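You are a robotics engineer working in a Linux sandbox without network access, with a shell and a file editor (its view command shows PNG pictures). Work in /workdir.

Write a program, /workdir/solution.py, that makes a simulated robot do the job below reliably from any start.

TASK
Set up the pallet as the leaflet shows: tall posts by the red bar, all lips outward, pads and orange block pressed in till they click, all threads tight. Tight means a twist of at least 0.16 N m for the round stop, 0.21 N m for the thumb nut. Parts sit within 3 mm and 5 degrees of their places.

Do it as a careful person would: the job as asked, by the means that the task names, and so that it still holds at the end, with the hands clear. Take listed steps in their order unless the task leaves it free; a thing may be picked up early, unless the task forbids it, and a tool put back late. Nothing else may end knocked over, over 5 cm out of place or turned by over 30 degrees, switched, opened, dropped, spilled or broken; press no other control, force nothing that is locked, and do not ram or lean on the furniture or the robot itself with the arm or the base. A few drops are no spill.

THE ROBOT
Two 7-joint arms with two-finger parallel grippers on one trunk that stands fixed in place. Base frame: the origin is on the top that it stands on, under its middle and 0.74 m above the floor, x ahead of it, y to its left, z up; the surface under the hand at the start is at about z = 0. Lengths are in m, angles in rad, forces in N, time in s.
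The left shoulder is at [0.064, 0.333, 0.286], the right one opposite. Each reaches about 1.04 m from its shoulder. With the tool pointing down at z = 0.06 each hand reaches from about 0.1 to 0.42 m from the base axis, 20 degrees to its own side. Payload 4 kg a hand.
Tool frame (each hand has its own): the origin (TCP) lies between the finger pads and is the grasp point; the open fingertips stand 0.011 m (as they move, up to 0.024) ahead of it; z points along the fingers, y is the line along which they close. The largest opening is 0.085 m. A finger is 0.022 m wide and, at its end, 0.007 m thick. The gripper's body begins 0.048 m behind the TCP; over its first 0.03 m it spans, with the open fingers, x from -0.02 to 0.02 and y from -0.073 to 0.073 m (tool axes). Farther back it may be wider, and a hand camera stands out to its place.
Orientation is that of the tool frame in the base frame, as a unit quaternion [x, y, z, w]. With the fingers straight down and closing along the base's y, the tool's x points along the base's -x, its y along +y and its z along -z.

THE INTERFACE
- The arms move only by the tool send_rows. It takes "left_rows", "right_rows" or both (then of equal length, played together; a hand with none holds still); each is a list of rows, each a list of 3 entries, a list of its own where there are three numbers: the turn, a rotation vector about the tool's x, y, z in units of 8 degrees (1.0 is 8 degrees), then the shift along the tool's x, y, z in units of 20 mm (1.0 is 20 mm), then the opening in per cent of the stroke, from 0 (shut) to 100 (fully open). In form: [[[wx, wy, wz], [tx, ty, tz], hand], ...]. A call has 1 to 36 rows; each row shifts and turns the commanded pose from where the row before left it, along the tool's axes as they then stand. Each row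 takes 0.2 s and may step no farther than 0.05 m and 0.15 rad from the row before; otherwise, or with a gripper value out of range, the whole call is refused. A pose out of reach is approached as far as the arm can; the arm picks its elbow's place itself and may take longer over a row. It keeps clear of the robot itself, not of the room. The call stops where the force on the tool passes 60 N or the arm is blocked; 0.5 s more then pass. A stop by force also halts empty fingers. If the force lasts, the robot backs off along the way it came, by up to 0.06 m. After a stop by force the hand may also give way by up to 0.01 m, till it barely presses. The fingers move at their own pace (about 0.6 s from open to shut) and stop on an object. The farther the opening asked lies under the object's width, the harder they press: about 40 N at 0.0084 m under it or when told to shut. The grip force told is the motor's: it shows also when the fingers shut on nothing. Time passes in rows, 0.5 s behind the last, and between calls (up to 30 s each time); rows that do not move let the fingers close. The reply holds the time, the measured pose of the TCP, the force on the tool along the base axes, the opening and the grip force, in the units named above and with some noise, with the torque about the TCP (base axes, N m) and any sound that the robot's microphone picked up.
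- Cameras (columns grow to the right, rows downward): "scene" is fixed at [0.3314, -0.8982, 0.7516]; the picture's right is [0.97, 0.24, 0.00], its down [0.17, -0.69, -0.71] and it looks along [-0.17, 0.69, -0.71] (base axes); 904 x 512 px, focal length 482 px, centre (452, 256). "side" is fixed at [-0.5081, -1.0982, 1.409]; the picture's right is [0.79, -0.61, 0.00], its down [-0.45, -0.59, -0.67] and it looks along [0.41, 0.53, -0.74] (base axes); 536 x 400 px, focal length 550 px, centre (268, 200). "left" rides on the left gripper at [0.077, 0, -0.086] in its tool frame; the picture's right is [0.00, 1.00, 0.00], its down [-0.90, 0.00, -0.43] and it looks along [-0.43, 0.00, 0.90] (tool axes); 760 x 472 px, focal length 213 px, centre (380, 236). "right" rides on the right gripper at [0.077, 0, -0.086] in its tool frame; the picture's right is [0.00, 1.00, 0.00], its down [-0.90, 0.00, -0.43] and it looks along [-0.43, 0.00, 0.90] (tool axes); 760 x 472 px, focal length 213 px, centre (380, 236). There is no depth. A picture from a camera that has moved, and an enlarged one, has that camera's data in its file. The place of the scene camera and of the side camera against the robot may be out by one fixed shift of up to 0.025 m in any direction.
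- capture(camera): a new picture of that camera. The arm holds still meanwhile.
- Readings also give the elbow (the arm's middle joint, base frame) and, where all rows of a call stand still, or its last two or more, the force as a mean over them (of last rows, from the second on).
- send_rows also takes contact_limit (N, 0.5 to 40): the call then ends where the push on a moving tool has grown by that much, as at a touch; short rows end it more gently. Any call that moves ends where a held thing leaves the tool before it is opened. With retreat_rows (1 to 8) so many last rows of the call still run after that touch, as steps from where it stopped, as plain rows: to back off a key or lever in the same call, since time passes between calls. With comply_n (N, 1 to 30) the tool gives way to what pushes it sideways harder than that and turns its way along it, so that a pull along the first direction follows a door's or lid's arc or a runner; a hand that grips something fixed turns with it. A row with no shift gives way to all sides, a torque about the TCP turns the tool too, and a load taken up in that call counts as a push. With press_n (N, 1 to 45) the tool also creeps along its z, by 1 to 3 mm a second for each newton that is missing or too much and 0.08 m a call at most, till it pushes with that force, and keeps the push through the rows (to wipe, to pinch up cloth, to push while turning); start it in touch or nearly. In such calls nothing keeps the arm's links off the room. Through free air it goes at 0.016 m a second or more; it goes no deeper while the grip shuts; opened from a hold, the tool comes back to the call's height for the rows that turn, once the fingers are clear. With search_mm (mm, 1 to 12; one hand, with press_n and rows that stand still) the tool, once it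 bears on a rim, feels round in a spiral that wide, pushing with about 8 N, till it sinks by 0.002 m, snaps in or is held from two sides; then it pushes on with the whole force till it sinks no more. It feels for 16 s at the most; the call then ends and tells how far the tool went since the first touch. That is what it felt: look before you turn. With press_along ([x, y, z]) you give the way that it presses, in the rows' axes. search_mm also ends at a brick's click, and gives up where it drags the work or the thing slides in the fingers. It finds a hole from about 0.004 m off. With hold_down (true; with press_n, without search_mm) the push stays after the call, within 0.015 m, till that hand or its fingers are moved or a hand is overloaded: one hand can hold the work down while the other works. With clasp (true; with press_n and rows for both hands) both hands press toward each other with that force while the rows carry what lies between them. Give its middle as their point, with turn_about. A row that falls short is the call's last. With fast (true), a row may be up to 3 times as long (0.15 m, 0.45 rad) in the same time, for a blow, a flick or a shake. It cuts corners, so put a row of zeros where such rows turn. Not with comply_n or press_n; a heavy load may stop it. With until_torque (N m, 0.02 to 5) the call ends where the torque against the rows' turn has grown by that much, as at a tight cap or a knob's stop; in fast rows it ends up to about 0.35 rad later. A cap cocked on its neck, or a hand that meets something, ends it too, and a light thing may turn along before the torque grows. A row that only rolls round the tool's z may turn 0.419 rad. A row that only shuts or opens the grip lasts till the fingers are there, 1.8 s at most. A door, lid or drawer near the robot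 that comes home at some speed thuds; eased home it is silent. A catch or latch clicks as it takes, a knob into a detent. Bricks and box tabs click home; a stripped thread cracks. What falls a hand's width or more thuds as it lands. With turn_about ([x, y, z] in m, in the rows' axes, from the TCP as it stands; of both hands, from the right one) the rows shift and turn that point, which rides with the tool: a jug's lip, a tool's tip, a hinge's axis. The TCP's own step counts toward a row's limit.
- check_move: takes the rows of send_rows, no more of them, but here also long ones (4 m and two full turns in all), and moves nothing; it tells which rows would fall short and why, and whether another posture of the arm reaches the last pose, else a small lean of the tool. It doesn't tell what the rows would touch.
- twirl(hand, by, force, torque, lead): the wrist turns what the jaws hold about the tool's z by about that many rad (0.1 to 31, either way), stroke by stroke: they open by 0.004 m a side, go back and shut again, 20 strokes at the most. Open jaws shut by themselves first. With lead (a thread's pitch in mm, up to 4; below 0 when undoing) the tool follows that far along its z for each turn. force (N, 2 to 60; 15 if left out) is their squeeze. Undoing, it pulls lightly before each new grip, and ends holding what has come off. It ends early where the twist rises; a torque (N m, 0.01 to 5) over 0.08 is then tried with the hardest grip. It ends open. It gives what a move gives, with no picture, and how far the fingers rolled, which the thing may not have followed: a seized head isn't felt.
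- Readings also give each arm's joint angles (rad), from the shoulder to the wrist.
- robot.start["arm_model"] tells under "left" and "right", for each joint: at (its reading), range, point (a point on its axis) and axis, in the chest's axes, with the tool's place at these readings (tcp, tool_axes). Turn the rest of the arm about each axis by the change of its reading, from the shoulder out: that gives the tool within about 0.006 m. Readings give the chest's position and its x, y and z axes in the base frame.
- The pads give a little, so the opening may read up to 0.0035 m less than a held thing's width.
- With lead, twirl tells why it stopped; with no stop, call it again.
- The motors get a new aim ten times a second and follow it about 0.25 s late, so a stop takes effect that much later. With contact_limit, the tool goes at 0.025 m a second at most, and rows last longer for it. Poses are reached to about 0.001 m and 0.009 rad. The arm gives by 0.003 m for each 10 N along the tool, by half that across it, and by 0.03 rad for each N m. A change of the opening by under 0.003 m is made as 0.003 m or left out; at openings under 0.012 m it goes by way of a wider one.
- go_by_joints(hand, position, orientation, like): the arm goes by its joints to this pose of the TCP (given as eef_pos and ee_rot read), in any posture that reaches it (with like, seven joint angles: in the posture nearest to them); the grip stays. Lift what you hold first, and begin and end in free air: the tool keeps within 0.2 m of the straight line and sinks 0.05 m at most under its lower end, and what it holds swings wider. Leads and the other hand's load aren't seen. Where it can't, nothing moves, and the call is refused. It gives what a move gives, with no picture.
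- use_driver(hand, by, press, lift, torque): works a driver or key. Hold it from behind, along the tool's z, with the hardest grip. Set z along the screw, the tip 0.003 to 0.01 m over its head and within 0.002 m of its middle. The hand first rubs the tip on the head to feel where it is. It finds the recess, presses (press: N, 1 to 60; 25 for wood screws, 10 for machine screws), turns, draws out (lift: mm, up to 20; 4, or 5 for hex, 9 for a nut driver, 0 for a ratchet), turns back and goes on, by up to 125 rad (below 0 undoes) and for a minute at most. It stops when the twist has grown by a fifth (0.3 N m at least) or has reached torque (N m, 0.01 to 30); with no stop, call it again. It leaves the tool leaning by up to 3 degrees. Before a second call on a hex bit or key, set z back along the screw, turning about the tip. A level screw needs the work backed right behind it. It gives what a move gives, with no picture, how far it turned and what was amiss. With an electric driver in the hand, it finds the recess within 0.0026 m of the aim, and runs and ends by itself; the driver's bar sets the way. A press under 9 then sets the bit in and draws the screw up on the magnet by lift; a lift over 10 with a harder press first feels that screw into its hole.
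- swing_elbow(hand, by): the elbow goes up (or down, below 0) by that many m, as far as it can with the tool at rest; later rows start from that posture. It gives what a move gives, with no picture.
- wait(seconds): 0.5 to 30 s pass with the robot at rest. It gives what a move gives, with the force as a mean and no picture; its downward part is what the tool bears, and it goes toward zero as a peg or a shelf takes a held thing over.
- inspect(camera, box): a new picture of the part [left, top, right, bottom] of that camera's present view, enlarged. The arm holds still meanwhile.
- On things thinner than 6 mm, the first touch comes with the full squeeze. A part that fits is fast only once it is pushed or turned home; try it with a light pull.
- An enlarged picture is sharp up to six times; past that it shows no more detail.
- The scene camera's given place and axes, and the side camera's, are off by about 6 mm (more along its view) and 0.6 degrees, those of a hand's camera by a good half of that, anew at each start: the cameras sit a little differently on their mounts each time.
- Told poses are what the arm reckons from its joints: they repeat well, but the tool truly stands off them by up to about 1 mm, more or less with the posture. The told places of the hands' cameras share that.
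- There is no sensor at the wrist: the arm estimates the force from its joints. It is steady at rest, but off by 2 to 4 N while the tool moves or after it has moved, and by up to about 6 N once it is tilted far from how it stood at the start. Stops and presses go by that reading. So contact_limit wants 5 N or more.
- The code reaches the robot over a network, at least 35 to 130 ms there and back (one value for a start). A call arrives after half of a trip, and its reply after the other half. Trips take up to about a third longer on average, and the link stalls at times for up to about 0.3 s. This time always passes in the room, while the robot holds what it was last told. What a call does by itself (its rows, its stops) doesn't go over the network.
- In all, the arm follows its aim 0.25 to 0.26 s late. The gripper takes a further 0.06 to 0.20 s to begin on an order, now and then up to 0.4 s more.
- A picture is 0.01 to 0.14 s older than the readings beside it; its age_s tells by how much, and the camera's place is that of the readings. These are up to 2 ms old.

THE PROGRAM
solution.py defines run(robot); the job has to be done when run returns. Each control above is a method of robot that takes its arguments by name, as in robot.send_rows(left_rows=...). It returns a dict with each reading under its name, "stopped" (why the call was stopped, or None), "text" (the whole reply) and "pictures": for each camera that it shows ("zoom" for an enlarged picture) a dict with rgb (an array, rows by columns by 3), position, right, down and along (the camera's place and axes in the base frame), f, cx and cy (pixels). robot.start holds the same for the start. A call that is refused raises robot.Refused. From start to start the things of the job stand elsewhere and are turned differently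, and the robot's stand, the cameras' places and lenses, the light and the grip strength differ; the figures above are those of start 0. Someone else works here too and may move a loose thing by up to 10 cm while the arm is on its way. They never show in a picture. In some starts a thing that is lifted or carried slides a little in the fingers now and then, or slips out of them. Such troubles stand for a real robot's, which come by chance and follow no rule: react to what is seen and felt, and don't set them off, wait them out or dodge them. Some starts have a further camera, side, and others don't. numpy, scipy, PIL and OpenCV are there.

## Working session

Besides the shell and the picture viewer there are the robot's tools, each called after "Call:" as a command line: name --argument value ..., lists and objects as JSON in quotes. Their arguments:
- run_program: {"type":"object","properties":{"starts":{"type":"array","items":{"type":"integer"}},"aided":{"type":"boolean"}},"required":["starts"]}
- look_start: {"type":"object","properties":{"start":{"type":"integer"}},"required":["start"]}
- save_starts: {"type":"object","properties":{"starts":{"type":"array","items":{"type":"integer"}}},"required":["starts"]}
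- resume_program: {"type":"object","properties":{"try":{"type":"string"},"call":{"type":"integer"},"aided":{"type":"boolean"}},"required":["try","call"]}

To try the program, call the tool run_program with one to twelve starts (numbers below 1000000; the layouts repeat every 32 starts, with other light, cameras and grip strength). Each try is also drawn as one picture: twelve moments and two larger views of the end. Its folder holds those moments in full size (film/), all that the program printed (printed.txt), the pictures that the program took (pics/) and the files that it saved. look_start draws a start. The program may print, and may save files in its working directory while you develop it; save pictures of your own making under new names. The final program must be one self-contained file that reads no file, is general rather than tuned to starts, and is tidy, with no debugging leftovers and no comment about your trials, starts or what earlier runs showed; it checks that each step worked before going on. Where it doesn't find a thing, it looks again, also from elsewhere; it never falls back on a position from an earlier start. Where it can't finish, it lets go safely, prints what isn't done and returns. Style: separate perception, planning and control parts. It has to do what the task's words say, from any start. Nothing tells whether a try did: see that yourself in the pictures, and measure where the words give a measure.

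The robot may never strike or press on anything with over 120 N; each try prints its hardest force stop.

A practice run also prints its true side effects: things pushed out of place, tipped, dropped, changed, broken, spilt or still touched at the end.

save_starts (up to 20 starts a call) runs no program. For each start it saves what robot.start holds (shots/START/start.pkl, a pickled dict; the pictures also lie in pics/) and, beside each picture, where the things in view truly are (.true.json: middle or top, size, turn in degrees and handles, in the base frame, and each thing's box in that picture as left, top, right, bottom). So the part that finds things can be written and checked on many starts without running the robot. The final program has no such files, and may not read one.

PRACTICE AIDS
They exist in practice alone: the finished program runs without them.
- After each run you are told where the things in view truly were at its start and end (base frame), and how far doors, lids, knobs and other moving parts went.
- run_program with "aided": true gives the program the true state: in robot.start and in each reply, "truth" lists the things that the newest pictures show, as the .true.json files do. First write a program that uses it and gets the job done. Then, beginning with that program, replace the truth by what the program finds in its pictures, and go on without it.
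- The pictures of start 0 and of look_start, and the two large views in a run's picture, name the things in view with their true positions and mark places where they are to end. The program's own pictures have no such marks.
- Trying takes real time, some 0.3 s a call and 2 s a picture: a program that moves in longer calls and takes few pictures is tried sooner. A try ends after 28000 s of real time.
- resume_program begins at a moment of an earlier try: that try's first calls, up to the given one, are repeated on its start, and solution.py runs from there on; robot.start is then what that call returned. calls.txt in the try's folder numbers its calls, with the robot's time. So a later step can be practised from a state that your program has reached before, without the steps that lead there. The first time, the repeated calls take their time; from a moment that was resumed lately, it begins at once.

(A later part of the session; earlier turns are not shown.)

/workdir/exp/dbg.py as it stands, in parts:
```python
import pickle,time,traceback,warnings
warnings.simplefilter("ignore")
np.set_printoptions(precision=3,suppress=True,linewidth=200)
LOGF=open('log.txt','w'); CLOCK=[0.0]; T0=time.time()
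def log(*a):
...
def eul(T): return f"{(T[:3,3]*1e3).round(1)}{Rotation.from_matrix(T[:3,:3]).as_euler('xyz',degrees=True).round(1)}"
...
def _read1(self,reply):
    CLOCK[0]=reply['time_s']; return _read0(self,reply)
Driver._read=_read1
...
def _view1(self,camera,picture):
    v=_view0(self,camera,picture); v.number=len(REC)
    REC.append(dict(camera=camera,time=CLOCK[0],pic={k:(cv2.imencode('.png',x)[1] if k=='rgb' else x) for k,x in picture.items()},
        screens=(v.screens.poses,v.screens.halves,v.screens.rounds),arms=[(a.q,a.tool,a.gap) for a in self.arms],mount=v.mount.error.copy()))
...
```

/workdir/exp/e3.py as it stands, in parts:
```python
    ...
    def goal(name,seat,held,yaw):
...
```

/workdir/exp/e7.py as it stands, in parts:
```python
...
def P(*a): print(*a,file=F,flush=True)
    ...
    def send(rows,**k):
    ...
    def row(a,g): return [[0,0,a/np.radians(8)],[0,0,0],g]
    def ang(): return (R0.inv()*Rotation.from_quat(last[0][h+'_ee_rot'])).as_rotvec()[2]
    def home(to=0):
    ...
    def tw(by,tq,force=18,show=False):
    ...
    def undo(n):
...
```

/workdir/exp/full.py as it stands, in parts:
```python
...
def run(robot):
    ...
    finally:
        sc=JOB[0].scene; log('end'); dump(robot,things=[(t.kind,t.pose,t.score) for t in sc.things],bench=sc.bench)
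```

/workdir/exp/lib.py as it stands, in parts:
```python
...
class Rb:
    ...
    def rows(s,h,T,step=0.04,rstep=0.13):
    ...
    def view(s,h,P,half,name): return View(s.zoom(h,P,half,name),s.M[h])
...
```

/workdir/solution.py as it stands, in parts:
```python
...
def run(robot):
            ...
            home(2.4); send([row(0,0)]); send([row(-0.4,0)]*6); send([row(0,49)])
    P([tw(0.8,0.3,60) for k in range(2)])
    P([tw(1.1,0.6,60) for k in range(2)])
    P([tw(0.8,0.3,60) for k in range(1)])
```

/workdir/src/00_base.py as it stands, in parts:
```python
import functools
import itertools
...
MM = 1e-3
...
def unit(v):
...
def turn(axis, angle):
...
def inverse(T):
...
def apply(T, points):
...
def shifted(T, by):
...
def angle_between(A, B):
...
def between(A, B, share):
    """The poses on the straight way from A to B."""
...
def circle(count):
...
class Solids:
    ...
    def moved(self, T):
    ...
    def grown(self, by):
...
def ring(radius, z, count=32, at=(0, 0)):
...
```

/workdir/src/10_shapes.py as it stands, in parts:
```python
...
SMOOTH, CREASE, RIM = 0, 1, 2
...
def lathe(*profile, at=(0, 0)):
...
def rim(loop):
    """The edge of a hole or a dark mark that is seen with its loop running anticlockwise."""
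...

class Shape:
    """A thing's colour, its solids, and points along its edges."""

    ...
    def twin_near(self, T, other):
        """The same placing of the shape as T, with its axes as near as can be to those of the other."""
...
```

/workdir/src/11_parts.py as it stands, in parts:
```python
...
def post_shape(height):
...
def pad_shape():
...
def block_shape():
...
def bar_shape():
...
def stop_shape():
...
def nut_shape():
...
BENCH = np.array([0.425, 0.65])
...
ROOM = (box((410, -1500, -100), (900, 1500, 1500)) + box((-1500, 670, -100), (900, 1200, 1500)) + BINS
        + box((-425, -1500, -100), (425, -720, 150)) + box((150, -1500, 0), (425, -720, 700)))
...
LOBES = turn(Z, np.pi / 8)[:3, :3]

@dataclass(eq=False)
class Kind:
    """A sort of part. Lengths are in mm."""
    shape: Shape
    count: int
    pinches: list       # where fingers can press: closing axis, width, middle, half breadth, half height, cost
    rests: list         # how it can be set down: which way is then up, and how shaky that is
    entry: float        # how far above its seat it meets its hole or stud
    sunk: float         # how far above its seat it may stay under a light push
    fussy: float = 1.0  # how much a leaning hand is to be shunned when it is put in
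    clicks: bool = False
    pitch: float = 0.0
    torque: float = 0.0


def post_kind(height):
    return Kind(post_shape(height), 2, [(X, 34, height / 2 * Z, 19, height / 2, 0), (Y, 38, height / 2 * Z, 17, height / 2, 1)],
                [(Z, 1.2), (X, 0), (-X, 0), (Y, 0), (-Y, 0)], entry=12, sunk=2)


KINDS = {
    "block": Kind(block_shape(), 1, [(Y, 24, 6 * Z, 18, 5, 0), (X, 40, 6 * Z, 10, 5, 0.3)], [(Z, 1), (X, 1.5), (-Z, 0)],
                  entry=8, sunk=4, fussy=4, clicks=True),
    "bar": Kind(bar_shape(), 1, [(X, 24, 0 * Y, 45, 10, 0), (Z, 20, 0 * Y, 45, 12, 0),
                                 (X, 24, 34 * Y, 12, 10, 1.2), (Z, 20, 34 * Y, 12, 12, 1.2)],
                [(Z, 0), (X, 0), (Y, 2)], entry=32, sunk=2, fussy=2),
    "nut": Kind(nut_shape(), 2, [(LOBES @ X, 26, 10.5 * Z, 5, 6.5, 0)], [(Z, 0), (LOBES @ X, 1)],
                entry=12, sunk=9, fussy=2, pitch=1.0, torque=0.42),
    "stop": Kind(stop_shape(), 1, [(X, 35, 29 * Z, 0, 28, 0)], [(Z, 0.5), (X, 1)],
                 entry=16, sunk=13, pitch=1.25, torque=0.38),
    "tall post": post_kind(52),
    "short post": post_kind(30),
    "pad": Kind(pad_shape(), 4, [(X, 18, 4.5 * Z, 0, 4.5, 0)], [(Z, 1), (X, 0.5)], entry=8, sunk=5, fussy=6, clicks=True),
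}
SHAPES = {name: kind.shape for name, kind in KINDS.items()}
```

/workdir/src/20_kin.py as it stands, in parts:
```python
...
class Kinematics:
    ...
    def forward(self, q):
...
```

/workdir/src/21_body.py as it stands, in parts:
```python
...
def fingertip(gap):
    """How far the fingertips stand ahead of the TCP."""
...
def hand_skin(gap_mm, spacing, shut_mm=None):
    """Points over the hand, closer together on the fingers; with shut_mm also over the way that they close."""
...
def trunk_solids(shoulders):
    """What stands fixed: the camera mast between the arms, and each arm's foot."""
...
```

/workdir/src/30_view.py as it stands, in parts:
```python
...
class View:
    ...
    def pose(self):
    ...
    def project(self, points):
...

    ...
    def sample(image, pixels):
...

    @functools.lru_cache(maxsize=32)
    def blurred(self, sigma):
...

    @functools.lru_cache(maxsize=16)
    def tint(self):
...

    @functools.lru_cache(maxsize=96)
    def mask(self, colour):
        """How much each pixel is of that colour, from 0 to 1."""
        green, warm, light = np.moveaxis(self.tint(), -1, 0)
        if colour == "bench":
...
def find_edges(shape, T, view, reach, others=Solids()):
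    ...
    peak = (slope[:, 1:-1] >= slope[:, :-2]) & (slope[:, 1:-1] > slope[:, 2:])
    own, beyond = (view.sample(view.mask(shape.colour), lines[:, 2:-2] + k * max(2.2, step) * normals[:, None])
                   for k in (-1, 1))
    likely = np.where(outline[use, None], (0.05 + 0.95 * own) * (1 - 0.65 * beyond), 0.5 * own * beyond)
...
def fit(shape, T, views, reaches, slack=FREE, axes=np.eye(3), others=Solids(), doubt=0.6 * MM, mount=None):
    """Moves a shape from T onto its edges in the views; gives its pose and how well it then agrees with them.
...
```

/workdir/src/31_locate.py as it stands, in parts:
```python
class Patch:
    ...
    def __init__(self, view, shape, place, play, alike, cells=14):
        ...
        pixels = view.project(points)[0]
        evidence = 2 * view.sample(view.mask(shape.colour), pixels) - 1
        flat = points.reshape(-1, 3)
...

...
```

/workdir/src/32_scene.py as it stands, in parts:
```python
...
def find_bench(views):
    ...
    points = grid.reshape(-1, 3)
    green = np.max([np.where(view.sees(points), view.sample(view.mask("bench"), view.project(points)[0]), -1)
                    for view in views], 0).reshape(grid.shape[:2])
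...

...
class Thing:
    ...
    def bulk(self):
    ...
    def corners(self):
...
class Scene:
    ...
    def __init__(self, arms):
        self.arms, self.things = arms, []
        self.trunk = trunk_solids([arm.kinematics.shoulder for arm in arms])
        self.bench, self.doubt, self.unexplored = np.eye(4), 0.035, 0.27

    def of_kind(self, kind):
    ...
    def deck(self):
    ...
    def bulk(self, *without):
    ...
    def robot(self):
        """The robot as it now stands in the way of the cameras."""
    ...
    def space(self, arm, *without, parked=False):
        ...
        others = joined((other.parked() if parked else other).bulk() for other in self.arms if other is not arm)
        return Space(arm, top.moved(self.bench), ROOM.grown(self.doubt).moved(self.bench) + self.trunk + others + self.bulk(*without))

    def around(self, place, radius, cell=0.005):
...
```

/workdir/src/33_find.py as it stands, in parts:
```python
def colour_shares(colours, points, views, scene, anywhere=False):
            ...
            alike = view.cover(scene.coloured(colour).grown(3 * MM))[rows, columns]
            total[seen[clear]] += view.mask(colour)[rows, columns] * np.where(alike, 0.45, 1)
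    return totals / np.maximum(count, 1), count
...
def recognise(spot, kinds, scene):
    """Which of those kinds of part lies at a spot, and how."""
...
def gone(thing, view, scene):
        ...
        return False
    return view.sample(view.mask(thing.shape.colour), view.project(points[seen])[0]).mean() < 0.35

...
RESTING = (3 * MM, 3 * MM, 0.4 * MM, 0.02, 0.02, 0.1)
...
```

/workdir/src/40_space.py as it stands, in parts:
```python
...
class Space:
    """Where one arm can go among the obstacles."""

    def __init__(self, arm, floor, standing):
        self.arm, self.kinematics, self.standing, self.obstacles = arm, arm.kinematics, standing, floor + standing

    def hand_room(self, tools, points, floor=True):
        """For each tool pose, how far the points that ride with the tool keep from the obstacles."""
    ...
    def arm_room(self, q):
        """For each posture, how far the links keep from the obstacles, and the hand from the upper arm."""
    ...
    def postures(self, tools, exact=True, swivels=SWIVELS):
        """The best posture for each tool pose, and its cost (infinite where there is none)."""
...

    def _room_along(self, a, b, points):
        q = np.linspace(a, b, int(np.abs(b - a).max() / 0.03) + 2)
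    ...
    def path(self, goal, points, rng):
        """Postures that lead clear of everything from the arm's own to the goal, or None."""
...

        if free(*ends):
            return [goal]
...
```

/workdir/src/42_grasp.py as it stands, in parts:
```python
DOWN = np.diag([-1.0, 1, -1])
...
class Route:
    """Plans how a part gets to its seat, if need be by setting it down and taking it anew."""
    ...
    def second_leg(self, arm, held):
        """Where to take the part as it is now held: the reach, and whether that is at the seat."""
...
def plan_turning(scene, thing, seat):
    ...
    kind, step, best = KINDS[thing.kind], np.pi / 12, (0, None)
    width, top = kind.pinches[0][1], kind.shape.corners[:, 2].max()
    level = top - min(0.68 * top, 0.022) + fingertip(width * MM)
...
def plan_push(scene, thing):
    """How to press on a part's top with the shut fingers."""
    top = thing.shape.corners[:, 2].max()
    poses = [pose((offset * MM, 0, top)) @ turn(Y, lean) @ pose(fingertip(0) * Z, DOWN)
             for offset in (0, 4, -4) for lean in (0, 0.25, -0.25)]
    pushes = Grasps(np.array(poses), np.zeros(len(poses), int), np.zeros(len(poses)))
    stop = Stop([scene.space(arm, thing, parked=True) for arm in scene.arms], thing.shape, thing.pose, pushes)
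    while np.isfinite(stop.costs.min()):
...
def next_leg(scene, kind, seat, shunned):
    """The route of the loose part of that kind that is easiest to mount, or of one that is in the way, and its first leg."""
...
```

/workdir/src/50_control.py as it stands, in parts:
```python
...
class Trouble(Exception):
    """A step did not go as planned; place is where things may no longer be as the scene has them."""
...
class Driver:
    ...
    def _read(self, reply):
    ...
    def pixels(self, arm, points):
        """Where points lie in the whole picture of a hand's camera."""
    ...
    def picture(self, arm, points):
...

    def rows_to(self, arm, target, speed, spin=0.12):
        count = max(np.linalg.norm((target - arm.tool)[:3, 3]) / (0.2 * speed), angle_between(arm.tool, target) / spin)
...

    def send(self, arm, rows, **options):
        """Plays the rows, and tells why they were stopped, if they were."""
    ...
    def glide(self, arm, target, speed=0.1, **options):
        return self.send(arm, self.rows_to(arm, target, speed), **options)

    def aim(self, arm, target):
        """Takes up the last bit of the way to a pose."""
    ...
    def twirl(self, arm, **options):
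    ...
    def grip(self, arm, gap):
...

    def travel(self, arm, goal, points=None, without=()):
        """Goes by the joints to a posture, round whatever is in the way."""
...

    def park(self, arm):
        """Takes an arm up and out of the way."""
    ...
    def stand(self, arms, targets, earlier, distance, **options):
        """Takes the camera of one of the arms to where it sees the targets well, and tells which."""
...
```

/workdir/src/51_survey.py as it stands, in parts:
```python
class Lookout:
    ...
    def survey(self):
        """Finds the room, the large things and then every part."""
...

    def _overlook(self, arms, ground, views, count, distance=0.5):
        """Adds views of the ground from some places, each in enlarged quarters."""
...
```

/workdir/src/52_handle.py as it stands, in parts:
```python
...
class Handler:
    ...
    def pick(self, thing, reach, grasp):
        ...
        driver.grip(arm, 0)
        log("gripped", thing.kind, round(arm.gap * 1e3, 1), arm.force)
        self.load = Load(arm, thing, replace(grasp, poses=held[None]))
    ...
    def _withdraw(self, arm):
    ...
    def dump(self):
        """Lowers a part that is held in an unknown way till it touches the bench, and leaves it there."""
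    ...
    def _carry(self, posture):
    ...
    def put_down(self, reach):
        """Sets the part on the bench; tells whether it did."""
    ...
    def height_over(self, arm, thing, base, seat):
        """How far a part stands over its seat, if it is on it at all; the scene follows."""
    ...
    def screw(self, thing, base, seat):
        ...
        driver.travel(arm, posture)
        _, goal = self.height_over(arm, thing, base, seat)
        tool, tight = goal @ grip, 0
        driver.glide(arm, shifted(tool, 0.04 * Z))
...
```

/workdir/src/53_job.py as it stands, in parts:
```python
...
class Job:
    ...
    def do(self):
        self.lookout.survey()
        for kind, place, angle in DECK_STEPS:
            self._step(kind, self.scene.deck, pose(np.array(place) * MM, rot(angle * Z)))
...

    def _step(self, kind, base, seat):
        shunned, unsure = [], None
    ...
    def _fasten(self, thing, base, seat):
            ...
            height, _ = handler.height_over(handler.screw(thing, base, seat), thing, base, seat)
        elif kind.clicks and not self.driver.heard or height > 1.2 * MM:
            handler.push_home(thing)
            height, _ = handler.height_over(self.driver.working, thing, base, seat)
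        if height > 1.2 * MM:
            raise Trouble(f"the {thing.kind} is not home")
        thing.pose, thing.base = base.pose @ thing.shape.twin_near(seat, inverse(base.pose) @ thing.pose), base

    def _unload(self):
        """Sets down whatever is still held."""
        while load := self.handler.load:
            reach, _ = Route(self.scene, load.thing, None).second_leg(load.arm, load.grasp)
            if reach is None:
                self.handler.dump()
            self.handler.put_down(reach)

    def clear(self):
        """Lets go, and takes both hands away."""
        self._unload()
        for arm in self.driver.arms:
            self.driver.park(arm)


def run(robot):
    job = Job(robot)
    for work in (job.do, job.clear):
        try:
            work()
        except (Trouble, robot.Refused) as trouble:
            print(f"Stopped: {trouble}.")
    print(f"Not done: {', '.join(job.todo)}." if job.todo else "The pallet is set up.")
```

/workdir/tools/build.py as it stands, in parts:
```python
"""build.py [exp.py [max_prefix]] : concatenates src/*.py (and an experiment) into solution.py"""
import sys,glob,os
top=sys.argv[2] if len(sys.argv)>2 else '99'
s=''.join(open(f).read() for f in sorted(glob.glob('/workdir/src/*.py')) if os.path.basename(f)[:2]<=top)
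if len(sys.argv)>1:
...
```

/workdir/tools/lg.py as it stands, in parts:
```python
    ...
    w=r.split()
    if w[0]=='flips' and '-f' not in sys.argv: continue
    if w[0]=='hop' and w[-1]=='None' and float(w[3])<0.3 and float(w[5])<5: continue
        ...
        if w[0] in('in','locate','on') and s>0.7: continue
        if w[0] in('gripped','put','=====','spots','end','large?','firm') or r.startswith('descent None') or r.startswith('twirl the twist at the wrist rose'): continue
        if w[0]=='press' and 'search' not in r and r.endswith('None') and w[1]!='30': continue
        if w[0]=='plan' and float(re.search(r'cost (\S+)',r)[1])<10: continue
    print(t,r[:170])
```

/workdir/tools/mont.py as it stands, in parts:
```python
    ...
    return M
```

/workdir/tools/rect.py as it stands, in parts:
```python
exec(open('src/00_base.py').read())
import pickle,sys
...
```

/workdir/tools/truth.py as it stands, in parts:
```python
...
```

```bash
cd /workdir && cat runs/019_start23/log.txt
```

```text
['-0.80/7s', 'R0.36/14s']
['-1.10/9s', '-1.10/7s']
['R0.03/12s']
```

```bash
cd /workdir && python3 - <<'EOF'
s=open('exp/e7.py').read()
s=s[:s.index('    undo(9)')]+'''    P([tw(0.8,0.3,60) for k in range(2)])
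    for k in range(2):
        send([row(0,0)]); r=send([row(0.02,0)]*33,until_torque=0.7); P(ang(),r['stopped'],r[h+'_wrist_torque']); send([row(0,49)]); home()
    P([tw(0.8,0.3,60) for k in range(1)])
'''
open('solution.py','w').write(s)
EOF
```

```text
(no output)
```

Call:
resume_program --try "015_start23" --call 305

```text
start 23: the program ran to its end; ended at 791 s after 19 calls; force stops 0; side effects: none; picture: runs/020_start23/film.png
truly, at the start (base frame, m): pallet deck middle [0.351, -0.262, 0.03], turned -87.0 degrees; tall post middle [0.092, -0.623, 0.042], turned -177.0 degrees; tall post middle [0.095, -0.528, 0.042], turned -179.0 degrees; short post middle [0.305, -0.648, 0.031], turned 95.0 degrees; short post middle [0.37, -0.546, 0.017], turned -13.0 degrees; end bar middle [0.157, -0.018, 0.024], turned -78.0 degrees; rest pad middle [0.299, -0.05, 0.009], turned -155.0 degrees; rest pad middle [0.364, 0.029, 0.009], turned 145.0 degrees; rest pad middle [0.431, 0.088, 0.009], turned -79.0 degrees; rest pad middle [0.222, 0.13, 0.015], turned 90.0 degrees; data block middle [0.136, 0.229, 0.01], turned 86.0 degrees; round stop middle [0.024, 0.132, 0.018], turned 101.0 degrees; thumb nut middle [0.283, 0.017, 0.009], turned -99.0 degrees; thumb nut middle [0.276, 0.168, 0.009], turned 140.0 degrees; pad board middle [0.16, 0.055, 0.007], turned 90.0 degrees; post holder middle [0.222, -0.534, 0.009], turned 89.0 degrees
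truly, at the end (base frame, m): pallet deck middle [0.351, -0.262, 0.03], turned -87.0 degrees; tall post middle [0.092, -0.623, 0.042], turned -177.0 degrees; tall post middle [0.095, -0.528, 0.042], turned -179.0 degrees; short post middle [0.305, -0.648, 0.031], turned 95.0 degrees; short post middle [0.37, -0.546, 0.017], turned -13.0 degrees; end bar middle [0.345, -0.134, 0.036], turned -87.0 degrees; rest pad middle [0.299, -0.05, 0.009], turned -155.0 degrees; rest pad middle [0.364, 0.029, 0.009], turned 145.0 degrees; rest pad middle [0.431, 0.088, 0.009], turned -79.0 degrees; rest pad middle [0.222, 0.13, 0.015], turned 90.0 degrees; data block middle [0.351, -0.254, 0.028], turned 93.0 degrees; round stop middle [0.024, 0.132, 0.018], turned 101.0 degrees; thumb nut middle [0.372, -0.133, 0.054], turned 65.0 degrees; thumb nut middle [0.276, 0.168, 0.009], turned 140.0 degrees; pad board middle [0.16, 0.055, 0.007], turned 90.0 degrees; post holder middle [0.222, -0.534, 0.009], turned 89.0 degrees
```

```bash
cd /workdir && cat runs/020_start23/log.txt
```

```text
['-0.80/7s', 'R0.36/14s']
0.6550113177114074 None [-0.05, 0.17, 0.14]
0.6550050051591157 None [-0.3, 0.13, 0.28]
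['-0.79/6s']
```

```bash
cd /workdir
export PYTHONPATH=$PYTHONPATH:tools OMP_NUM_THREADS=1; python3 tools/lg.py '015_start5' -a -f | grep -i "stop" | grep -v stopped | cut -c1-140
```

```text
280 flips stop [0.28, 0.18, 0.18, 0.28]
280 flips stop [0.29, 0.24, 0.24, 0.29]
280 flips stop [0.29, 0.27, 0.27, 0.29]
280 flips stop [0.87, 0.8, 0.8, 0.87]
280 found stop 0.87 [140.3 -343.1 17.5][-90. 3.3 -100.4] [37, 44, 74]
280 flips stop [0.28, 0.34, 0.34, 0.28]
998 ===== stop
1008 TROUBLE stop the stop is not where it was
1047 flips stop [0.8, 0.77, 0.77, 0.8]
1047 found stop 0.8 [183.2 -455.5 17.4][-90. 29.4 16.5] [118, 119, 120]
1061 confirm stop 0.7 122 [0.1 0. -2.9 4.7 -0.4 0.2]
1070 gripped stop 34.8 [2.32 -1.69 -0.74]
1102 on seat stop 0.4 127 [-0.1 0. 5.3 1.4 -0.5 1247.]
1102 TROUBLE stop the stop is not where it was
1152 flips stop [0.56, 0.62, 0.62, 0.56]
1152 found stop 0.96 [285.7 224.5 30.7][0. 0. 83.3] [135, 136, 137]
1152 on seat stop 0.92 138 [0.1 0.2 5.4 -1. 0.4 -301.3]
1164 on seat stop 0.93 139 [0.1 0.1 5.5 1.2 0.3 -89.7]
1330 on seat stop 0.88 140 [0. -0. 1.3 0.4 0.4 -23.9]
1330 TROUBLE stop the stop is not home
1330 on seat stop 0.85 141 [0. -0. 1.2 0.4 0.1 3.3]
1336 on seat stop 0.89 142 [-0. 0. 1. 1.3 0.6 -15.9]
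1369 on seat stop 0.86 143 [0. 0. 1.1 0.8 -0.3 -21.9]
```

```bash
cd /workdir && export PYTHONPATH=$PYTHONPATH:tools OMP_NUM_THREADS=1; python3 tools/v.py 015_start5 3 0.6 44 122 127 135 138 143
```

```text
(no output)
```

View /workdir/view/v.png

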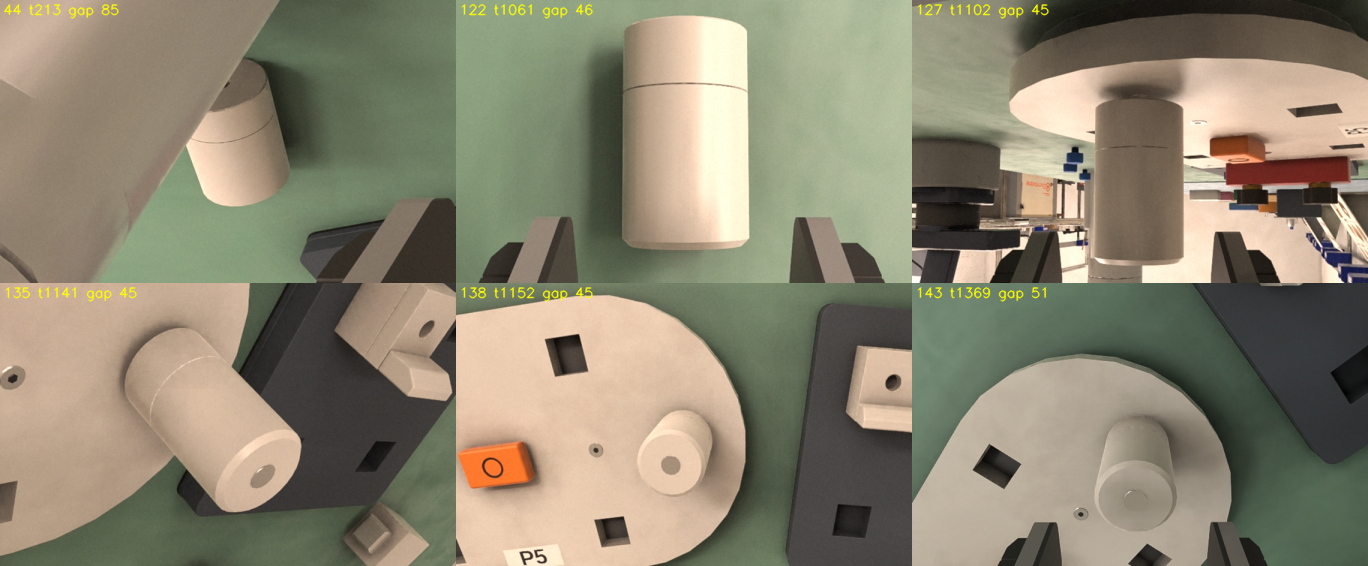

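```bash
cd /workdir && cat tools/rec.py tools/dev.py | cut -c1-220; grep -h "found stop" runs/01[1-5]_*/log.txt | wc -l; ls runs/*/rec.pkl | tr '\n' ' '
```

```text
exec(open('/workdir/tools/dev.py').read())
from truth import truth
COL={'tall post':'cream','short post':'cream','round stop':'cream','end bar':'red','rest pad':'blue','data block':'orange','thumb nut':'black'}
KIND={'round stop':'stop','end bar':'bar','rest pad':'pad','data block':'block','thumb nut':'nut'}
FL=[]
def log(*a): FL.append(a[1:])
def spots_of(run):
    s=int(run.split('start')[1]); views,sc,d=load(run,False); sc.bench=d['bench']; sc.things=[t for t in things_of(d) if t.kind in LARGE]
    for t in truth(s%32):
        if t['name'] not in COL: continue
        P=np.array(t['centre']); vs=[v for v in views if v.f>500 and v.camera in SIDES and np.linalg.norm(v.project(P[None])[0]-v.size/2)<90 and v.project(P[None])[1]>0.1]
        yield t,KIND.get(t['name'],t['name']),Spot(COL[t['name']],P+np.random.default_rng(0).normal(size=3)*0.004,vs[:4]),sc
if __name__=='__main__':
  for run in sys.argv[2:]:
    for t,kind,sp,sc in spots_of(run):
        if sys.argv[1]!='all' and sp.colour not in sys.argv[1]: continue
        if len(sp.views)<2: print('few views',kind); continue
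        FL.clear(); t0=time.time(); th=recognise(sp,[k for k in SHAPES if SHAPES[k].colour==sp.colour],sc)
        tilt=np.degrees(np.arccos(np.clip(th.pose[2,2],-1,1)))
        allf=sorted({x for f in FL for x in f[1]},reverse=True)
        print(run[-2:],kind,'OK' if th.kind==kind else 'WRONG',f'{th.score:.2f}',((th.middle-t['centre'])*1e3).round(1),f"tilt {tilt:.0f}/{t['tilt']}",allf[:4],f'{time.time()-t0:.0f}s')
import glob,os,sys,pickle,time
sys.path.insert(0,'/workdir/tools')
from mont import mont
for _f in sorted(glob.glob('/workdir/src/*.py')): exec(compile(open(_f).read(),_f,'exec'))
np.set_printoptions(precision=3,suppress=True,linewidth=170)
def overlay(shape,T,view,reach=1*MM,img=None,crop=False):
    im=view.rgb.copy() if img is None else img
    e=find_edges(shape,T,view,reach)
    px=view.project(apply(T,e.points))[0]
    for p,w,o in zip(px,e.weights,e.misfit(T)[0]):
        c=(0,255,0) if w>0.1 and abs(o)<0.5*MM else (255,255,0) if w>0.1 else (255,0,255)
        cv2.circle(im,tuple(np.round(p*16).astype(int).tolist()),12,c,-1,cv2.LINE_AA,4)
    return im
def wire(im,view,solids,col=(255,0,0)):
    for c in solids.corners():
        px,d=view.project(c)
        if (d>0.01).all(): cv2.polylines(im,[cv2.convexHull(np.round(px*8).astype(np.int32))],True,col,1,cv2.LINE_AA,3)
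    return im
def start(s): return pickle.load(open(f'/workdir/shots/{s}/start.pkl','rb'))
def eul(T): return f"{(T[:3,3]*1e3).round(1)}{Rotation.from_matrix(T[:3,:3]).as_euler('xyz',degrees=True).round(1)}"
def log(*a): print(*a)
def load(run,fresh=True):
    """views of a recorded run, and a Scene"""
    d=pickle.load(open(glob.glob(f'/workdir/runs/{run}/rec.pkl')[0],'rb')); st=d['start']
    arms=[Arm(h,Kinematics(st['arm_model'][h],np.array(st['chest position']))) for h in SIDES]
    mounts={}; views=[]
    for k,r in enumerate(d['rec']):
        p=dict(r['pic']); p['rgb']=cv2.imdecode(p['rgb'],1)
        m=mounts.setdefault(r['camera'],Mount())
        if not fresh: m.error=r['mount']
        v=View(p,m,Solids(*r['screens'])); v.camera=r['camera']; v.number=k; v.time=r['time']; v.arms=r['arms']; views.append(v)
    for a,(q,t,g) in zip(arms,d['rec'][-1]['arms']): a.q,a.tool,a.gap=q,t,g
    return views,Scene(arms),d
def things_of(d): return [Thing(k,(SHAPES[k] if k in SHAPES else LARGE[k][0]),T,s) for k,T,s in d['things']]
def crop(im,view,T,shape,size=300,m=1.25):
    c,dep=view.project(apply(T,shape.middle[None])); r=shape.radius*m*view.f/dep[0]
    M=np.array([[size/2/r,0,size/2-c[0,0]*size/2/r],[0,size/2/r,size/2-c[0,1]*size/2/r]])
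    out=cv2.warpAffine(im,M,(size,size),flags=cv2.INTER_CUBIC); return out,M
def show(shape,T,view,size=300,gain=1.0,dots=True):
    out,M=crop(np.clip(view.rgb*gain,0,255).astype(np.uint8),view,T,shape,size)
    if dots:
        e=find_edges(shape,T,view,1*MM); px=view.project(apply(T,e.points))[0]@M[:,:2].T+M[:,2]
        for p,w,o in zip(px,e.weights,e.misfit(T)[0]):
            cv2.circle(out,tuple(np.round(p*16).astype(int).tolist()),14,(0,255,0) if w>0.1 and abs(o)<0.5*MM else (255,255,0) if w>0.1 else (255,0,255),-1,cv2.LINE_AA,4)
    return out
17
runs/011_start11/rec.pkl runs/011_start17/rec.pkl runs/011_start23/rec.pkl runs/012_start19/rec.pkl runs/012_start24/rec.pkl runs/012_start28/rec.pkl runs/012_start29/rec.pkl runs/012_start30/rec.pkl runs/012_start4/rec.pkl runs/012_start5/rec.pkl runs/012_start9/rec.pkl runs/013_start11/rec.pkl runs/013_start17/rec.pkl runs/013_start19/rec.pkl runs/013_start24/rec.pkl runs/014_start1/rec.pkl runs/014_start12/rec.pkl runs/015_start11/rec.pkl runs/015_start17/rec.pkl runs/015_start23/rec.pkl runs/015_start30/rec.pkl runs/015_start5/rec.pkl runs/015_start9/rec.pkl 
```

```bash
cd /workdir && export PYTHONPATH=$PYTHONPATH:tools OMP_NUM_THREADS=1; python3 - <<'EOF'
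import re
def sub(f,a,b,n=1):
    s=open(f).read(); assert s.count(a)>=1,(f,a); open(f,'w').write(s.replace(a,b))
f='src/30_view.py'
sub(f,'lru_cache(maxsize=32)','lru_cache(maxsize=8)')
sub(f,'lru_cache(maxsize=16)','lru_cache(maxsize=2)')
sub(f,'''    @functools.lru_cache(maxsize=96)
    def mask(self, colour):
        """How much each pixel is of that colour, from 0 to 1."""
''','''    def shade(self, colour, pixels):
        """How much the pixels are of that colour, from 0 to 1."""
        return self.sample(self._mask(colour), pixels) / np.float32(255)

    @functools.lru_cache(maxsize=100)
    def _mask(self, colour):
        return (255 * self._likeness(colour)).astype(np.uint8)

    def _likeness(self, colour):
''')
sub(f,'''(view.sample(view.mask(shape.colour), lines[:, 2:-2] + k * max(2.2, step) * normals[:, None])
                   for k in (-1, 1))''','(view.shade(shape.colour, lines[:, 2:-2] + k * max(2.2, step) * normals[:, None]) for k in (-1, 1))')
sub('src/31_locate.py','view.sample(view.mask(shape.colour), pixels)','view.shade(shape.colour, pixels)')
sub('src/32_scene.py','view.sample(view.mask("bench"), view.project(points)[0])','view.shade("bench", view.project(points)[0])')
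sub('src/33_find.py','view.mask(colour)[rows, columns] *','view.shade(colour, pixels[seen[clear]]) *')
sub('src/33_find.py','view.sample(view.mask(thing.shape.colour), view.project(points[seen])[0])','view.shade(thing.shape.colour, view.project(points[seen])[0])')
sub('src/10_shapes.py','''class Shape:''','''def groove(radius, z):
    """The lower edge of a dark line round a cylinder."""
    loop = ring(radius, z)
    ahead = np.roll(loop, -1, 0)
    normal = unit((loop + ahead) * (1, 1, 0))
    return np.column_stack([loop, ahead, normal, normal, np.full(len(loop), RIM)])


class Shape:''')
EOF
grep -n "\.mask(" src/*.py
cat > /tmp/t1.py <<'EOF'
exec(open('/workdir/tools/rec.py').read().split("if __name__")[0])
def mk(z):
    edges = [lathe((17.5, 0), (17.5, 57.7), (15.2, 60)), rim(ring(4.3, 0, 16)[::-1]), rim(ring(5, 60, 16))]+([groove(17.5,z)] if z else [])
    return Shape("cream", rod((0, 0, 0), (0, 0, 60), 17.5), edges, folds=0)
for run in sorted(glob.glob('/workdir/runs/01[2-5]*/rec.pkl')):
    run=run.split('/')[-2]
    for t,kind,sp,sc in spots_of(run):
        if kind!='stop' or len(sp.views)<2: continue
        out=[]
        for z in (0,17.2):
            SHAPES['stop']=mk(z); FL.clear(); th=recognise(sp,['stop'],sc); out.append((FL[0][1][:2],th.pose[:3,2].round(1),th))
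        print(run,out[0][0],out[1][0],'same' if out[0][1]@out[1][1]>0.9 else 'FLIP',((th.middle-t['centre'])*1e3).round(1),[round(fit(mk(z),th.pose,sp.views,(1,0.7),RESTING)[1],2) for z in (16.2,16.7,17.2,17.7,18.2)],flush=True)
EOF
timeout 560 python3 /tmp/t1.py | sed 's/np.float64//g'
```

```text
Traceback (most recent call last):
  File "/tmp/t1.py", line 7, in <module>
    for t,kind,sp,sc in spots_of(run):
                        ~~~~~~~~^^^^^
  File "<string>", line 8, in spots_of
KeyError: 'bench'
```

```bash
cd /workdir && export PYTHONPATH=$PYTHONPATH:tools OMP_NUM_THREADS=1; sed -i "s/sc.bench=d\['bench'\]; sc.things=\[t for t in things_of(d) if t.kind in LARGE\]/sc.bench=d.get('bench',np.eye(4)); sc.things=[t for t in things_of(d) if t.kind in LARGE] if 'things' in d else []/" tools/rec.py; timeout 560 python3 /tmp/t1.py 2>&1 | sed 's/np.float64//g'
```

```text
013_start11 [0.83, 0.73] [0.84, 0.62] same [-0.1  0.3  1.6] [(0.76), (0.8), (0.84), (0.84), (0.77)]
013_start17 [0.95, 0.84] [0.96, 0.75] same [ 1.6 -1.  -2.1] [(0.69), (0.79), (0.88), (0.9), (0.75)]
013_start24 [0.97, 0.89] [0.97, 0.75] same [-0.6  0.4  0.5] [(0.9), (0.94), (0.97), (0.96), (0.92)]
014_start1 [0.94, 0.86] [0.94, 0.71] FLIP [-0.1  1.   0.4] [(0.84), (0.93), (0.94), (0.93), (0.85)]
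014_start12 [0.86, 0.78] [0.88, 0.66] same [-0.5  0.6  0.5] [(0.77), (0.86), (0.88), (0.87), (0.8)]
015_start11 [0.77, 0.7] [0.79, 0.59] same [-0.6 -0.7 -0.5] [(0.72), (0.77), (0.78), (0.77), (0.73)]
015_start17 [0.96, 0.86] [0.92, 0.73] same [0.5 0.1 0.4] [(0.85), (0.9), (0.91), (0.9), (0.82)]
015_start23 [0.9, 0.84] [0.91, 0.7] same [-0.1  0.3 -0.5] [(0.8), (0.87), (0.91), (0.89), (0.8)]
015_start30 [0.92, 0.83] [0.89, 0.69] same [ 0.6 -1.6 -0.4] [(0.78), (0.84), (0.88), (0.88), (0.8)]
015_start5 [0.87, 0.77] [0.85, 0.65] same [ 0.6 -0.7 -0.5] [(0.79), (0.84), (0.85), (0.83), (0.78)]
015_start9 [0.97, 0.89] [0.97, 0.75] same [0.9 0.1 0.5] [(0.88), (0.95), (0.97), (0.96), (0.86)]
```

```bash
cd /workdir && export PYTHONPATH=$PYTHONPATH:tools OMP_NUM_THREADS=1; sed -i "s/01\[2-5\]\*/014_start1/; s/th.pose\[:3,2\].round(1)/th.pose[:3,2]/" /tmp/t1.py; python3 /tmp/t1.py 2>&1 | sed 's/np.float64//g'; sed -i 's/rim(ring(5, 60, 16))\]$/rim(ring(5, 60, 16)),\n             groove(17.5, 17.3)]/' src/11_parts.py; grep -n -A3 "def stop_shape" src/11_parts.py
```

```text
014_start1 [0.94, 0.86] [0.94, 0.71] same [-0.1  1.   0.4] [(0.84), (0.93), (0.94), (0.93), (0.85)]
43:def stop_shape():
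44-    edges = [lathe((17.5, 0), (17.5, 57.7), (15.2, 60)), rim(ring(4.3, 0, 16)[::-1]), rim(ring(5, 60, 16)),
45-             groove(17.5, 17.3)]
46-    return Shape("cream", rod((0, 0, 0), (0, 0, 60), 17.5), edges, folds=0)
```

```bash
cd /workdir && export PYTHONPATH=$PYTHONPATH:tools OMP_NUM_THREADS=1; cat > tools/ed.py <<'EOF'
def sub(f,a,b,n=1):
    f='/workdir/src/'+f if '/' not in f else f
    s=open(f).read(); assert s.count(a)==n or (n==0 and s.count(a)),(f,s.count(a),a); open(f,'w').write(s.replace(a,b))
def block(f,start,end,new):
    """replaces from the text start up to (not including) the text end (None: the file's end)"""
    f='/workdir/src/'+f if '/' not in f else f
    s=open(f).read(); assert s.count(start)==1,(f,s.count(start),start); i=s.index(start); j=len(s) if end is None else s.index(end,i+1)
    open(f,'w').write(s[:i]+new+s[j:])
EOF
python3 - <<'EOF'
from ed import *
# ---- kinds
f='11_parts.py'
block(f,'@dataclass(eq=False)\nclass Kind',None,'''@dataclass(eq=False)
class Kind:
    """A sort of part. Lengths are in mm."""
    shape: Shape
    count: int
    pinches: list       # where fingers can press: closing axis, width, middle, half breadth, half height, cost
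    rests: list         # how it can be set down: which way is then up, and how shaky that is
    top: tuple          # the middle of the face that is up when it is mounted
    entry: float        # how far above its seat it meets its hole or stud
    sunk: float         # how far above its seat it may stay under a light push
    fussy: float = 1.0  # how much a leaning hand is to be shunned when it is put in
    clicks: bool = False
    pitch: float = 0.0
    tight: float = 0.0  # the least twist that its thread has to bear, in N m


def post_kind(height):
    middle = height / 2
    return Kind(post_shape(height), 2, [(X, 34, middle * Z, 19, middle, 0), (Y, 38, middle * Z, 17, middle, 1)],
                [(Z, 1.2), (X, 0), (-X, 0), (Y, 0), (-Y, 0)], (0, -6, height), entry=12, sunk=2)


KINDS = {
    "block": Kind(block_shape(), 1, [(Y, 24, 6 * Z, 18, 5, 0), (X, 40, 6 * Z, 10, 5, 0.3)],
                  [(Z, 1), (X, 1.5), (-Z, 0)], (0, 0, 12), entry=8, sunk=4, fussy=4, clicks=True),
    "bar": Kind(bar_shape(), 1, [(X, 24, 0 * Y, 45, 10, 0), (Z, 20, 0 * Y, 45, 12, 0),
                                 (X, 24, 34 * Y, 12, 10, 1.2), (Z, 20, 34 * Y, 12, 12, 1.2)],
                [(Z, 0), (X, 0), (Y, 2)], (0, 0, 10), entry=32, sunk=2, fussy=2),
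    "nut": Kind(nut_shape(), 2, [(LOBES @ X, 26, 10.5 * Z, 5, 6.5, 0)], [(Z, 0), (LOBES @ X, 1)], (0, 0, 17),
                entry=12, sunk=9, fussy=2, pitch=1.0, tight=0.21),
    "stop": Kind(stop_shape(), 1, [(X, 35, 29 * Z, 0, 28, 0)], [(Z, 0.5), (X, 1)], (0, 0, 60),
                 entry=16, sunk=13, pitch=1.25, tight=0.16),
    "tall post": post_kind(52),
    "short post": post_kind(30),
    "pad": Kind(pad_shape(), 4, [(X, 18, 4.5 * Z, 0, 4.5, 0)], [(Z, 1), (X, 0.5)], (0, 0, 10),
                entry=8, sunk=5, fussy=6, clicks=True),
}
SHAPES = {name: kind.shape for name, kind in KINDS.items()}
''')
f='42_grasp.py'
sub(f,'width, top = kind.pinches[0][1], kind.shape.corners[:, 2].max()','width, top = kind.pinches[0][1], kind.top[2] * MM')
sub(f,'''    top = thing.shape.corners[:, 2].max()
    poses = [pose((offset * MM, 0, top)) @ turn(Y, lean) @ pose(fingertip(0) * Z, DOWN)
             for offset in (0, 4, -4) for lean in (0, 0.25, -0.25)]
''','''    upright = thing.shape.twin_near(thing.pose, scene.deck.pose) if thing.shape.flips else thing.pose
    poses = [pose((KINDS[thing.kind].top + offset * X) * MM) @ turn(Y, lean) @ turn(Z, angle) @ pose(fingertip(0) * Z, DOWN)
             for offset in (0, 4, -4) for lean in (0, 0.25, -0.25) for angle in circle(4 if thing.shape.folds else 1)]
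''')
sub(f,'thing.shape, thing.pose, pushes)','thing.shape, upright, pushes)')

# ---- paths with a load keep over the bench
f='40_space.py'
sub(f,'''    def __init__(self, arm, floor, standing):
        self.arm, self.kinematics, self.standing, self.obstacles = arm, arm.kinematics, standing, floor + standing
''','''    def __init__(self, arm, bench, floor, standing):
        self.arm, self.kinematics, self.bench = arm, arm.kinematics, bench
        self.standing, self.obstacles = standing, floor + standing
''')
block(f,'    def _room_along(','        if free(*ends):','''    def path(self, goal, points, rng, laden=False):
        """Postures that lead clear of everything from the arm's own to the goal, or None.

        A laden hand also keeps over the bench.
        """
        def room_at(q):
            tools = self.kinematics.forward(q)
            inside = (BENCH - np.abs(apply(inverse(self.bench), tools[:, :3, 3])[:, :2])).min(1)
            return np.min([self.arm_room(q), self.hand_room(tools, points), inside / 3 + (not laden)], 0)

        def free(a, b):
            q = np.linspace(a, b, int(np.abs(b - a).max() / 0.03) + 2)
            away = np.abs(q[:, None] - ends).max(2)
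            return (room_at(q) > np.minimum((at_ends - 2 * MM + 0.04 * away).min(1), 0.022)).all()

        ends = np.array([self.arm.q, goal])
        tools, at_ends = self.kinematics.forward(ends), room_at(ends)
''')
sub('32_scene.py','return Space(arm, top.moved(self.bench), ROOM.grown(self.doubt).moved(self.bench) + self.trunk + others + self.bulk(*without))',
'''standing = ROOM.grown(self.doubt).moved(self.bench) + self.trunk + others + self.bulk(*without)
        return Space(arm, self.bench, top.moved(self.bench), standing)''')

# ---- travel
f='50_control.py'
block(f,'    def travel(','    def park(','''    def travel(self, arm, goal, points=None, load=()):
        """Goes by the joints to a posture, round whatever is in the way."""
        points = hand_skin(round(arm.gap / MM), 0.012) if points is None else points
        target = arm.kinematics.forward(goal[None])[0]
        for attempt in range(5):
            way = self.scene.space(arm, *load).path(goal, points, self.rng, laden=bool(load) and not attempt)
            if way and all(self._hop(arm, posture) for posture in way):
                return
            log("off the way", way is None)
            if np.linalg.norm((target - arm.tool)[:3, 3]) < 5 * MM and angle_between(target, arm.tool) < 0.03:
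                return
        raise Trouble(f"no way for the {arm.side} arm")

    def _hop(self, arm, goal):
        """One straight move of the joints, halved till the tool keeps near its line; tells whether it got there."""
        tools = arm.kinematics.forward(np.linspace(arm.q, goal, 9))
        places = tools[:, :3, 3]
        if (np.linalg.norm(places - np.linspace(places[0], places[-1], 9), axis=1).max() > 0.08
                or places[:, 2].min() < places[[0, -1], 2].min() - 0.02 or np.abs(goal - arm.q)[:6].max() > 1.5):
            return self._hop(arm, (arm.q + goal) / 2) and self._hop(arm, goal)
        log("from", arm.q.round(2), "to", goal.round(2))
        try:
            stopped = self._read(self.robot.go_by_joints(
                hand=arm.side, position=places[-1].tolist(), like=goal.tolist(),
                orientation=Rotation.from_matrix(tools[-1, :3, :3]).as_quat().tolist()))
        except self.robot.Refused:
            log("refused", arm.side, arm.q.round(2), goal.round(2), eul(arm.tool), eul(tools[-1]))
            stopped = self._trace(arm, goal)
        log("hop", arm.side, "dq", np.abs(arm.q - goal).max().round(2), "dp", (np.linalg.norm(arm.tool[:3, 3] - places[-1]) * 1e3).round(1), (arm.q - goal).round(1), stopped)
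        if stopped:
            raise Trouble(f"the {arm.side} arm was stopped: {stopped}", arm.tool[:3, 3])
        return np.abs(arm.q - goal).max() < 0.35

    def _trace(self, arm, goal):
        """Leads the tool by rows along the way that a straight move of the joints would take."""
        way = arm.kinematics.forward(np.linspace(arm.q, goal, int(np.abs(goal - arm.q).sum() / 0.08) + 2))
        return self.send(arm, [row for a, b in zip([arm.tool, *way[1:]], way[1:]) for row in self.rows(arm, a, b, 0.2)])

''')
block(f,'    def rows_to(','    def send(','''    def rows(self, arm, start, end, speed):
        count = max(np.linalg.norm((end - start)[:3, 3]) / (0.2 * speed), angle_between(start, end) / 0.13)
        way = between(start, end, np.linspace(0, 1, int(count) + 2))
        return [self.row(arm, step) for step in inverse(way[:-1]) @ way[1:]]

''')
sub(f,'self.send(arm, self.rows_to(arm, target, speed), **options)','self.send(arm, self.rows(arm, arm.tool, target, speed), **options)')

# ---- screwing
f='52_handle.py'
block(f,'        _, goal = self.height_over(arm, thing, base, seat)\n        tool, tight',None,'''        height, goal = self.height_over(arm, thing, base, seat)
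        tool, proof = goal @ grip, kind.tight + 0.09
        driver.glide(arm, shifted(tool, 0.04 * Z))
        driver.glide(arm, tool, 0.025, contact_limit=9)
        driver.aim(arm, tool)

        def bears(torque, force, angle, longest):
            """Turns by up to that angle; tells whether the twist then rose to the torque."""
            by = min(stroke, longest)
            for _ in range(int(angle / by) + 1):
                stopped = driver.twirl(arm, by=by, force=force, torque=torque, lead=kind.pitch)
                log("twirl", str(stopped)[:26], torque, force, ((arm.tool - tool)[:3, 3] * 1e3).round(1), round(angle_between(arm.tool, tool), 2), round(arm.gap * 1e3, 1), driver.heard)
                if arm.gap < 0.01:
                    break
                driver.glide(arm, tool, 0.05)
                if "rose to the torque" in str(stopped):
                    return True
            return False

        bears(proof, 18, 2 * np.pi * max(height, 0) / (kind.pitch * MM), np.inf)
        tight = bears(proof, HARDEST, 5 * np.pi, 1.3)
        if tight:
            bears(2 * proof, HARDEST, 2, 1.1)
        self._withdraw(arm)
        if not tight:
            raise Trouble(f"the {thing.kind} does not get tight")
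        return arm
''')
sub(f,'''

@dataclass
class Load:''','''

HARDEST = 60


@dataclass
class Load:''')
sub(f,'log("gripped", thing.kind, round(arm.gap * 1e3, 1), arm.force)','log("gripped", thing.kind, round(arm.gap * 1e3, 1), arm.force, LAST[0][arm.side + "_finger_force"])')
sub('/workdir/exp/dbg.py',"CLOCK[0]=reply['time_s']; return","CLOCK[0]=reply['time_s']; LAST[0]={k:v for k,v in reply.items() if k!='pictures'}; return")
sub('/workdir/exp/dbg.py',"CLOCK=[0.0];","CLOCK=[0.0]; LAST=[None];")
sub('/workdir/exp/full.py',"log('end');","log('end',resource.getrusage(0).ru_maxrss//1024,'MB cpu',round(time.process_time()));")
sub('/workdir/exp/dbg.py',"import pickle,","import resource,pickle,")
sub('/workdir/exp/dbg.py',"cv2.imencode('.png',x)[1]","cv2.imencode('.jpg',x,[cv2.IMWRITE_JPEG_QUALITY,97,cv2.IMWRITE_JPEG_SAMPLING_FACTOR,cv2.IMWRITE_JPEG_SAMPLING_FACTOR_444])[1]")

# ---- job
f='53_job.py'
sub(f,'''        self.lookout.survey()
''','''        self._survey()
''')
sub(f,'''    def _step(self, kind''','''    def _survey(self):
        for _ in range(2):
            try:
                return self.lookout.survey()
            except Trouble as trouble:
                log("TROUBLE survey", trouble)
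                self.lookout.forget()
        self.lookout.survey()

    def _step(self, kind''')
sub(f,'''        elif kind.clicks and not self.driver.heard or height > 1.2 * MM:''','''        elif kind.clicks and not self.driver.heard or height > 1.5 * MM:''')
sub(f,'''        if height > 1.2 * MM:
            raise''','''        if height > 2.2 * MM:
            raise''')
block(f,'    def _unload(self):','def run(','''    def _unload(self):
        """Sets down whatever is still held."""
        for attempt in range(4):
            load = self.handler.load
            if load:
                reach, _ = Route(self.scene, load.thing, None).second_leg(load.arm, load.grasp)
                if reach is None or attempt == 3:
                    self.handler.dump()
                self.handler.put_down(reach)

    def clear(self):
        """Lets go, and takes both hands away."""
        with contextlib.suppress(Trouble):
            self._unload()
        with contextlib.suppress(Trouble):
            if self.handler.load:
                self.handler.dump()
        for arm in self.driver.arms:
            with contextlib.suppress(Trouble):
                self.driver.park(arm)


''')
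sub('00_base.py','import functools','import contextlib\nimport functools')
sub('51_survey.py','''    def _overlook(''','''    def forget(self):
        """Drops all that a survey has found."""
        for arm in self.driver.arms:
            with contextlib.suppress(Trouble):
                self.driver.park(arm)
        self.scene.forget()
        for mount in self.driver.mounts.values():
            mount.error = np.eye(4)

    def _overlook(''')
sub('32_scene.py','''        self.arms, self.things = arms, []
        self.trunk = trunk_solids([arm.kinematics.shoulder for arm in arms])
        self.bench, self.doubt, self.unexplored = np.eye(4), 0.035, 0.27
''','''        self.arms, self.trunk = arms, trunk_solids([arm.kinematics.shoulder for arm in arms])
        self.forget()

    def forget(self):
        self.things, self.bench, self.doubt, self.unexplored = [], np.eye(4), 0.035, 0.27
''')
sub('/workdir/tools/lg.py',"    if w[0]=='flips'","    if w[0]=='from' and '-h' not in sys.argv: continue\n    if w[0]=='flips'")
sub('/workdir/tools/lg.py',"'spots','end',","'spots',")
sub('/workdir/tools/lg.py',"        if w[0]=='press' and 'search' not in r and r.endswith('None') and w[1]!='30': continue\n","        if w[0]=='press' and 'search' not in r and r.endswith('None') and w[1]!='30': continue\n        if w[0]=='stopped' and 'it sank' in r: continue\n        r=re.sub(r'stopped in row \\d+ \\(\\w+ hand\\): ','',r).replace('; the commanded pose is now the measured one','').replace(', or is held from two sides','').replace(\"9 {'search_mm': 4}\",'search')\n")
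EOF
grep -n "rows_to\|\.torque" src/*.py; python3 tools/build.py exp/dbg.py,exp/full.py
```

```text
2408 lines
```

```bash
cd /workdir && export PYTHONPATH=$PYTHONPATH:tools OMP_NUM_THREADS=1; python3 - <<'EOF'
from ed import *
sub('50_control.py','''            log("off the way", way is None)
            if np''','''            log("off the way", way is None)
            if attempt and not way:
                break
            if np''')
EOF
cat > exp/drop.py <<'EOF'
def run(robot):
    job=Job(robot); sc=job.scene; d=job.driver; marks=[]
    try:
        job.lookout.survey()
        rng=np.random.default_rng(int(abs(sc.deck.pose[0,3])*1e4))
        kinds=[('tall post','stop'),('short post','tall post'),('stop','short post')][rng.integers(3)]
        for kind,x in zip(kinds,(-75,55)):
            place,angle=[(p,a) for k,p,a in DECK_STEPS if k==kind][0]
            route,(reach,grasp,_)=next_leg(sc,kind,sc.deck.pose@pose(np.array(place)*MM,rot(angle*Z)),[])
            job.handler.pick(route.thing,reach,grasp)
            arm=reach.arm; P=apply(sc.deck.pose,np.array([[x*MM,rng.uniform(-0.03,0.03),0.095]]))[0]
            tools=pose(P,rot(circle(12)[:,None]*Z)@arm.tool[:3,:3]); q,c=sc.space(arm,route.thing,parked=True).postures(tools)
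            job.handler._carry(q[c.argmin()])
            d.grip(arm,0.085); job.handler.load=None; sc.things.remove(route.thing); d.glide(arm,shifted(arm.tool,0.06*Z)); sc.unexplored=0.1
        for arm in d.arms: d.park(arm)
        ground,views=sc.around(sc.deck.middle,0.22),[]
        job.lookout._overlook(d.arms,ground[::len(ground)//200+1],views,2,0.38); marks.append([v.number for v in views])
        close=[]
        targets=apply(sc.deck.pose,np.array([(-75,0,15),(55,0,15)])*MM)
        for _ in range(4):
            arm=d.stand(d.arms,targets,close,0.3)
            close+=[d.picture(arm,t+ring(0.08,0,8)) for t in targets]
        marks.append([v.number for v in close])
    except Exception: log(traceback.format_exc()); print('CRASH')
    finally:
        log('end',marks,resource.getrusage(0).ru_maxrss//1024,'MB cpu',round(time.process_time())); dump(robot,things=[(t.kind,t.pose,t.score) for t in sc.things],bench=sc.bench,marks=marks)
EOF
python3 tools/build.py exp/dbg.py,exp/drop.py; nohup sh -c 'while true; do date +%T; free -m | sed -n 2p; ps -eo rss,pcpu,comm --sort=-rss | head -8 | tr -s " \n" " "; echo; sleep 45; done' > /tmp/mon.txt 2>&1 &
echo ok
```

```text
2426 lines
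ok
```

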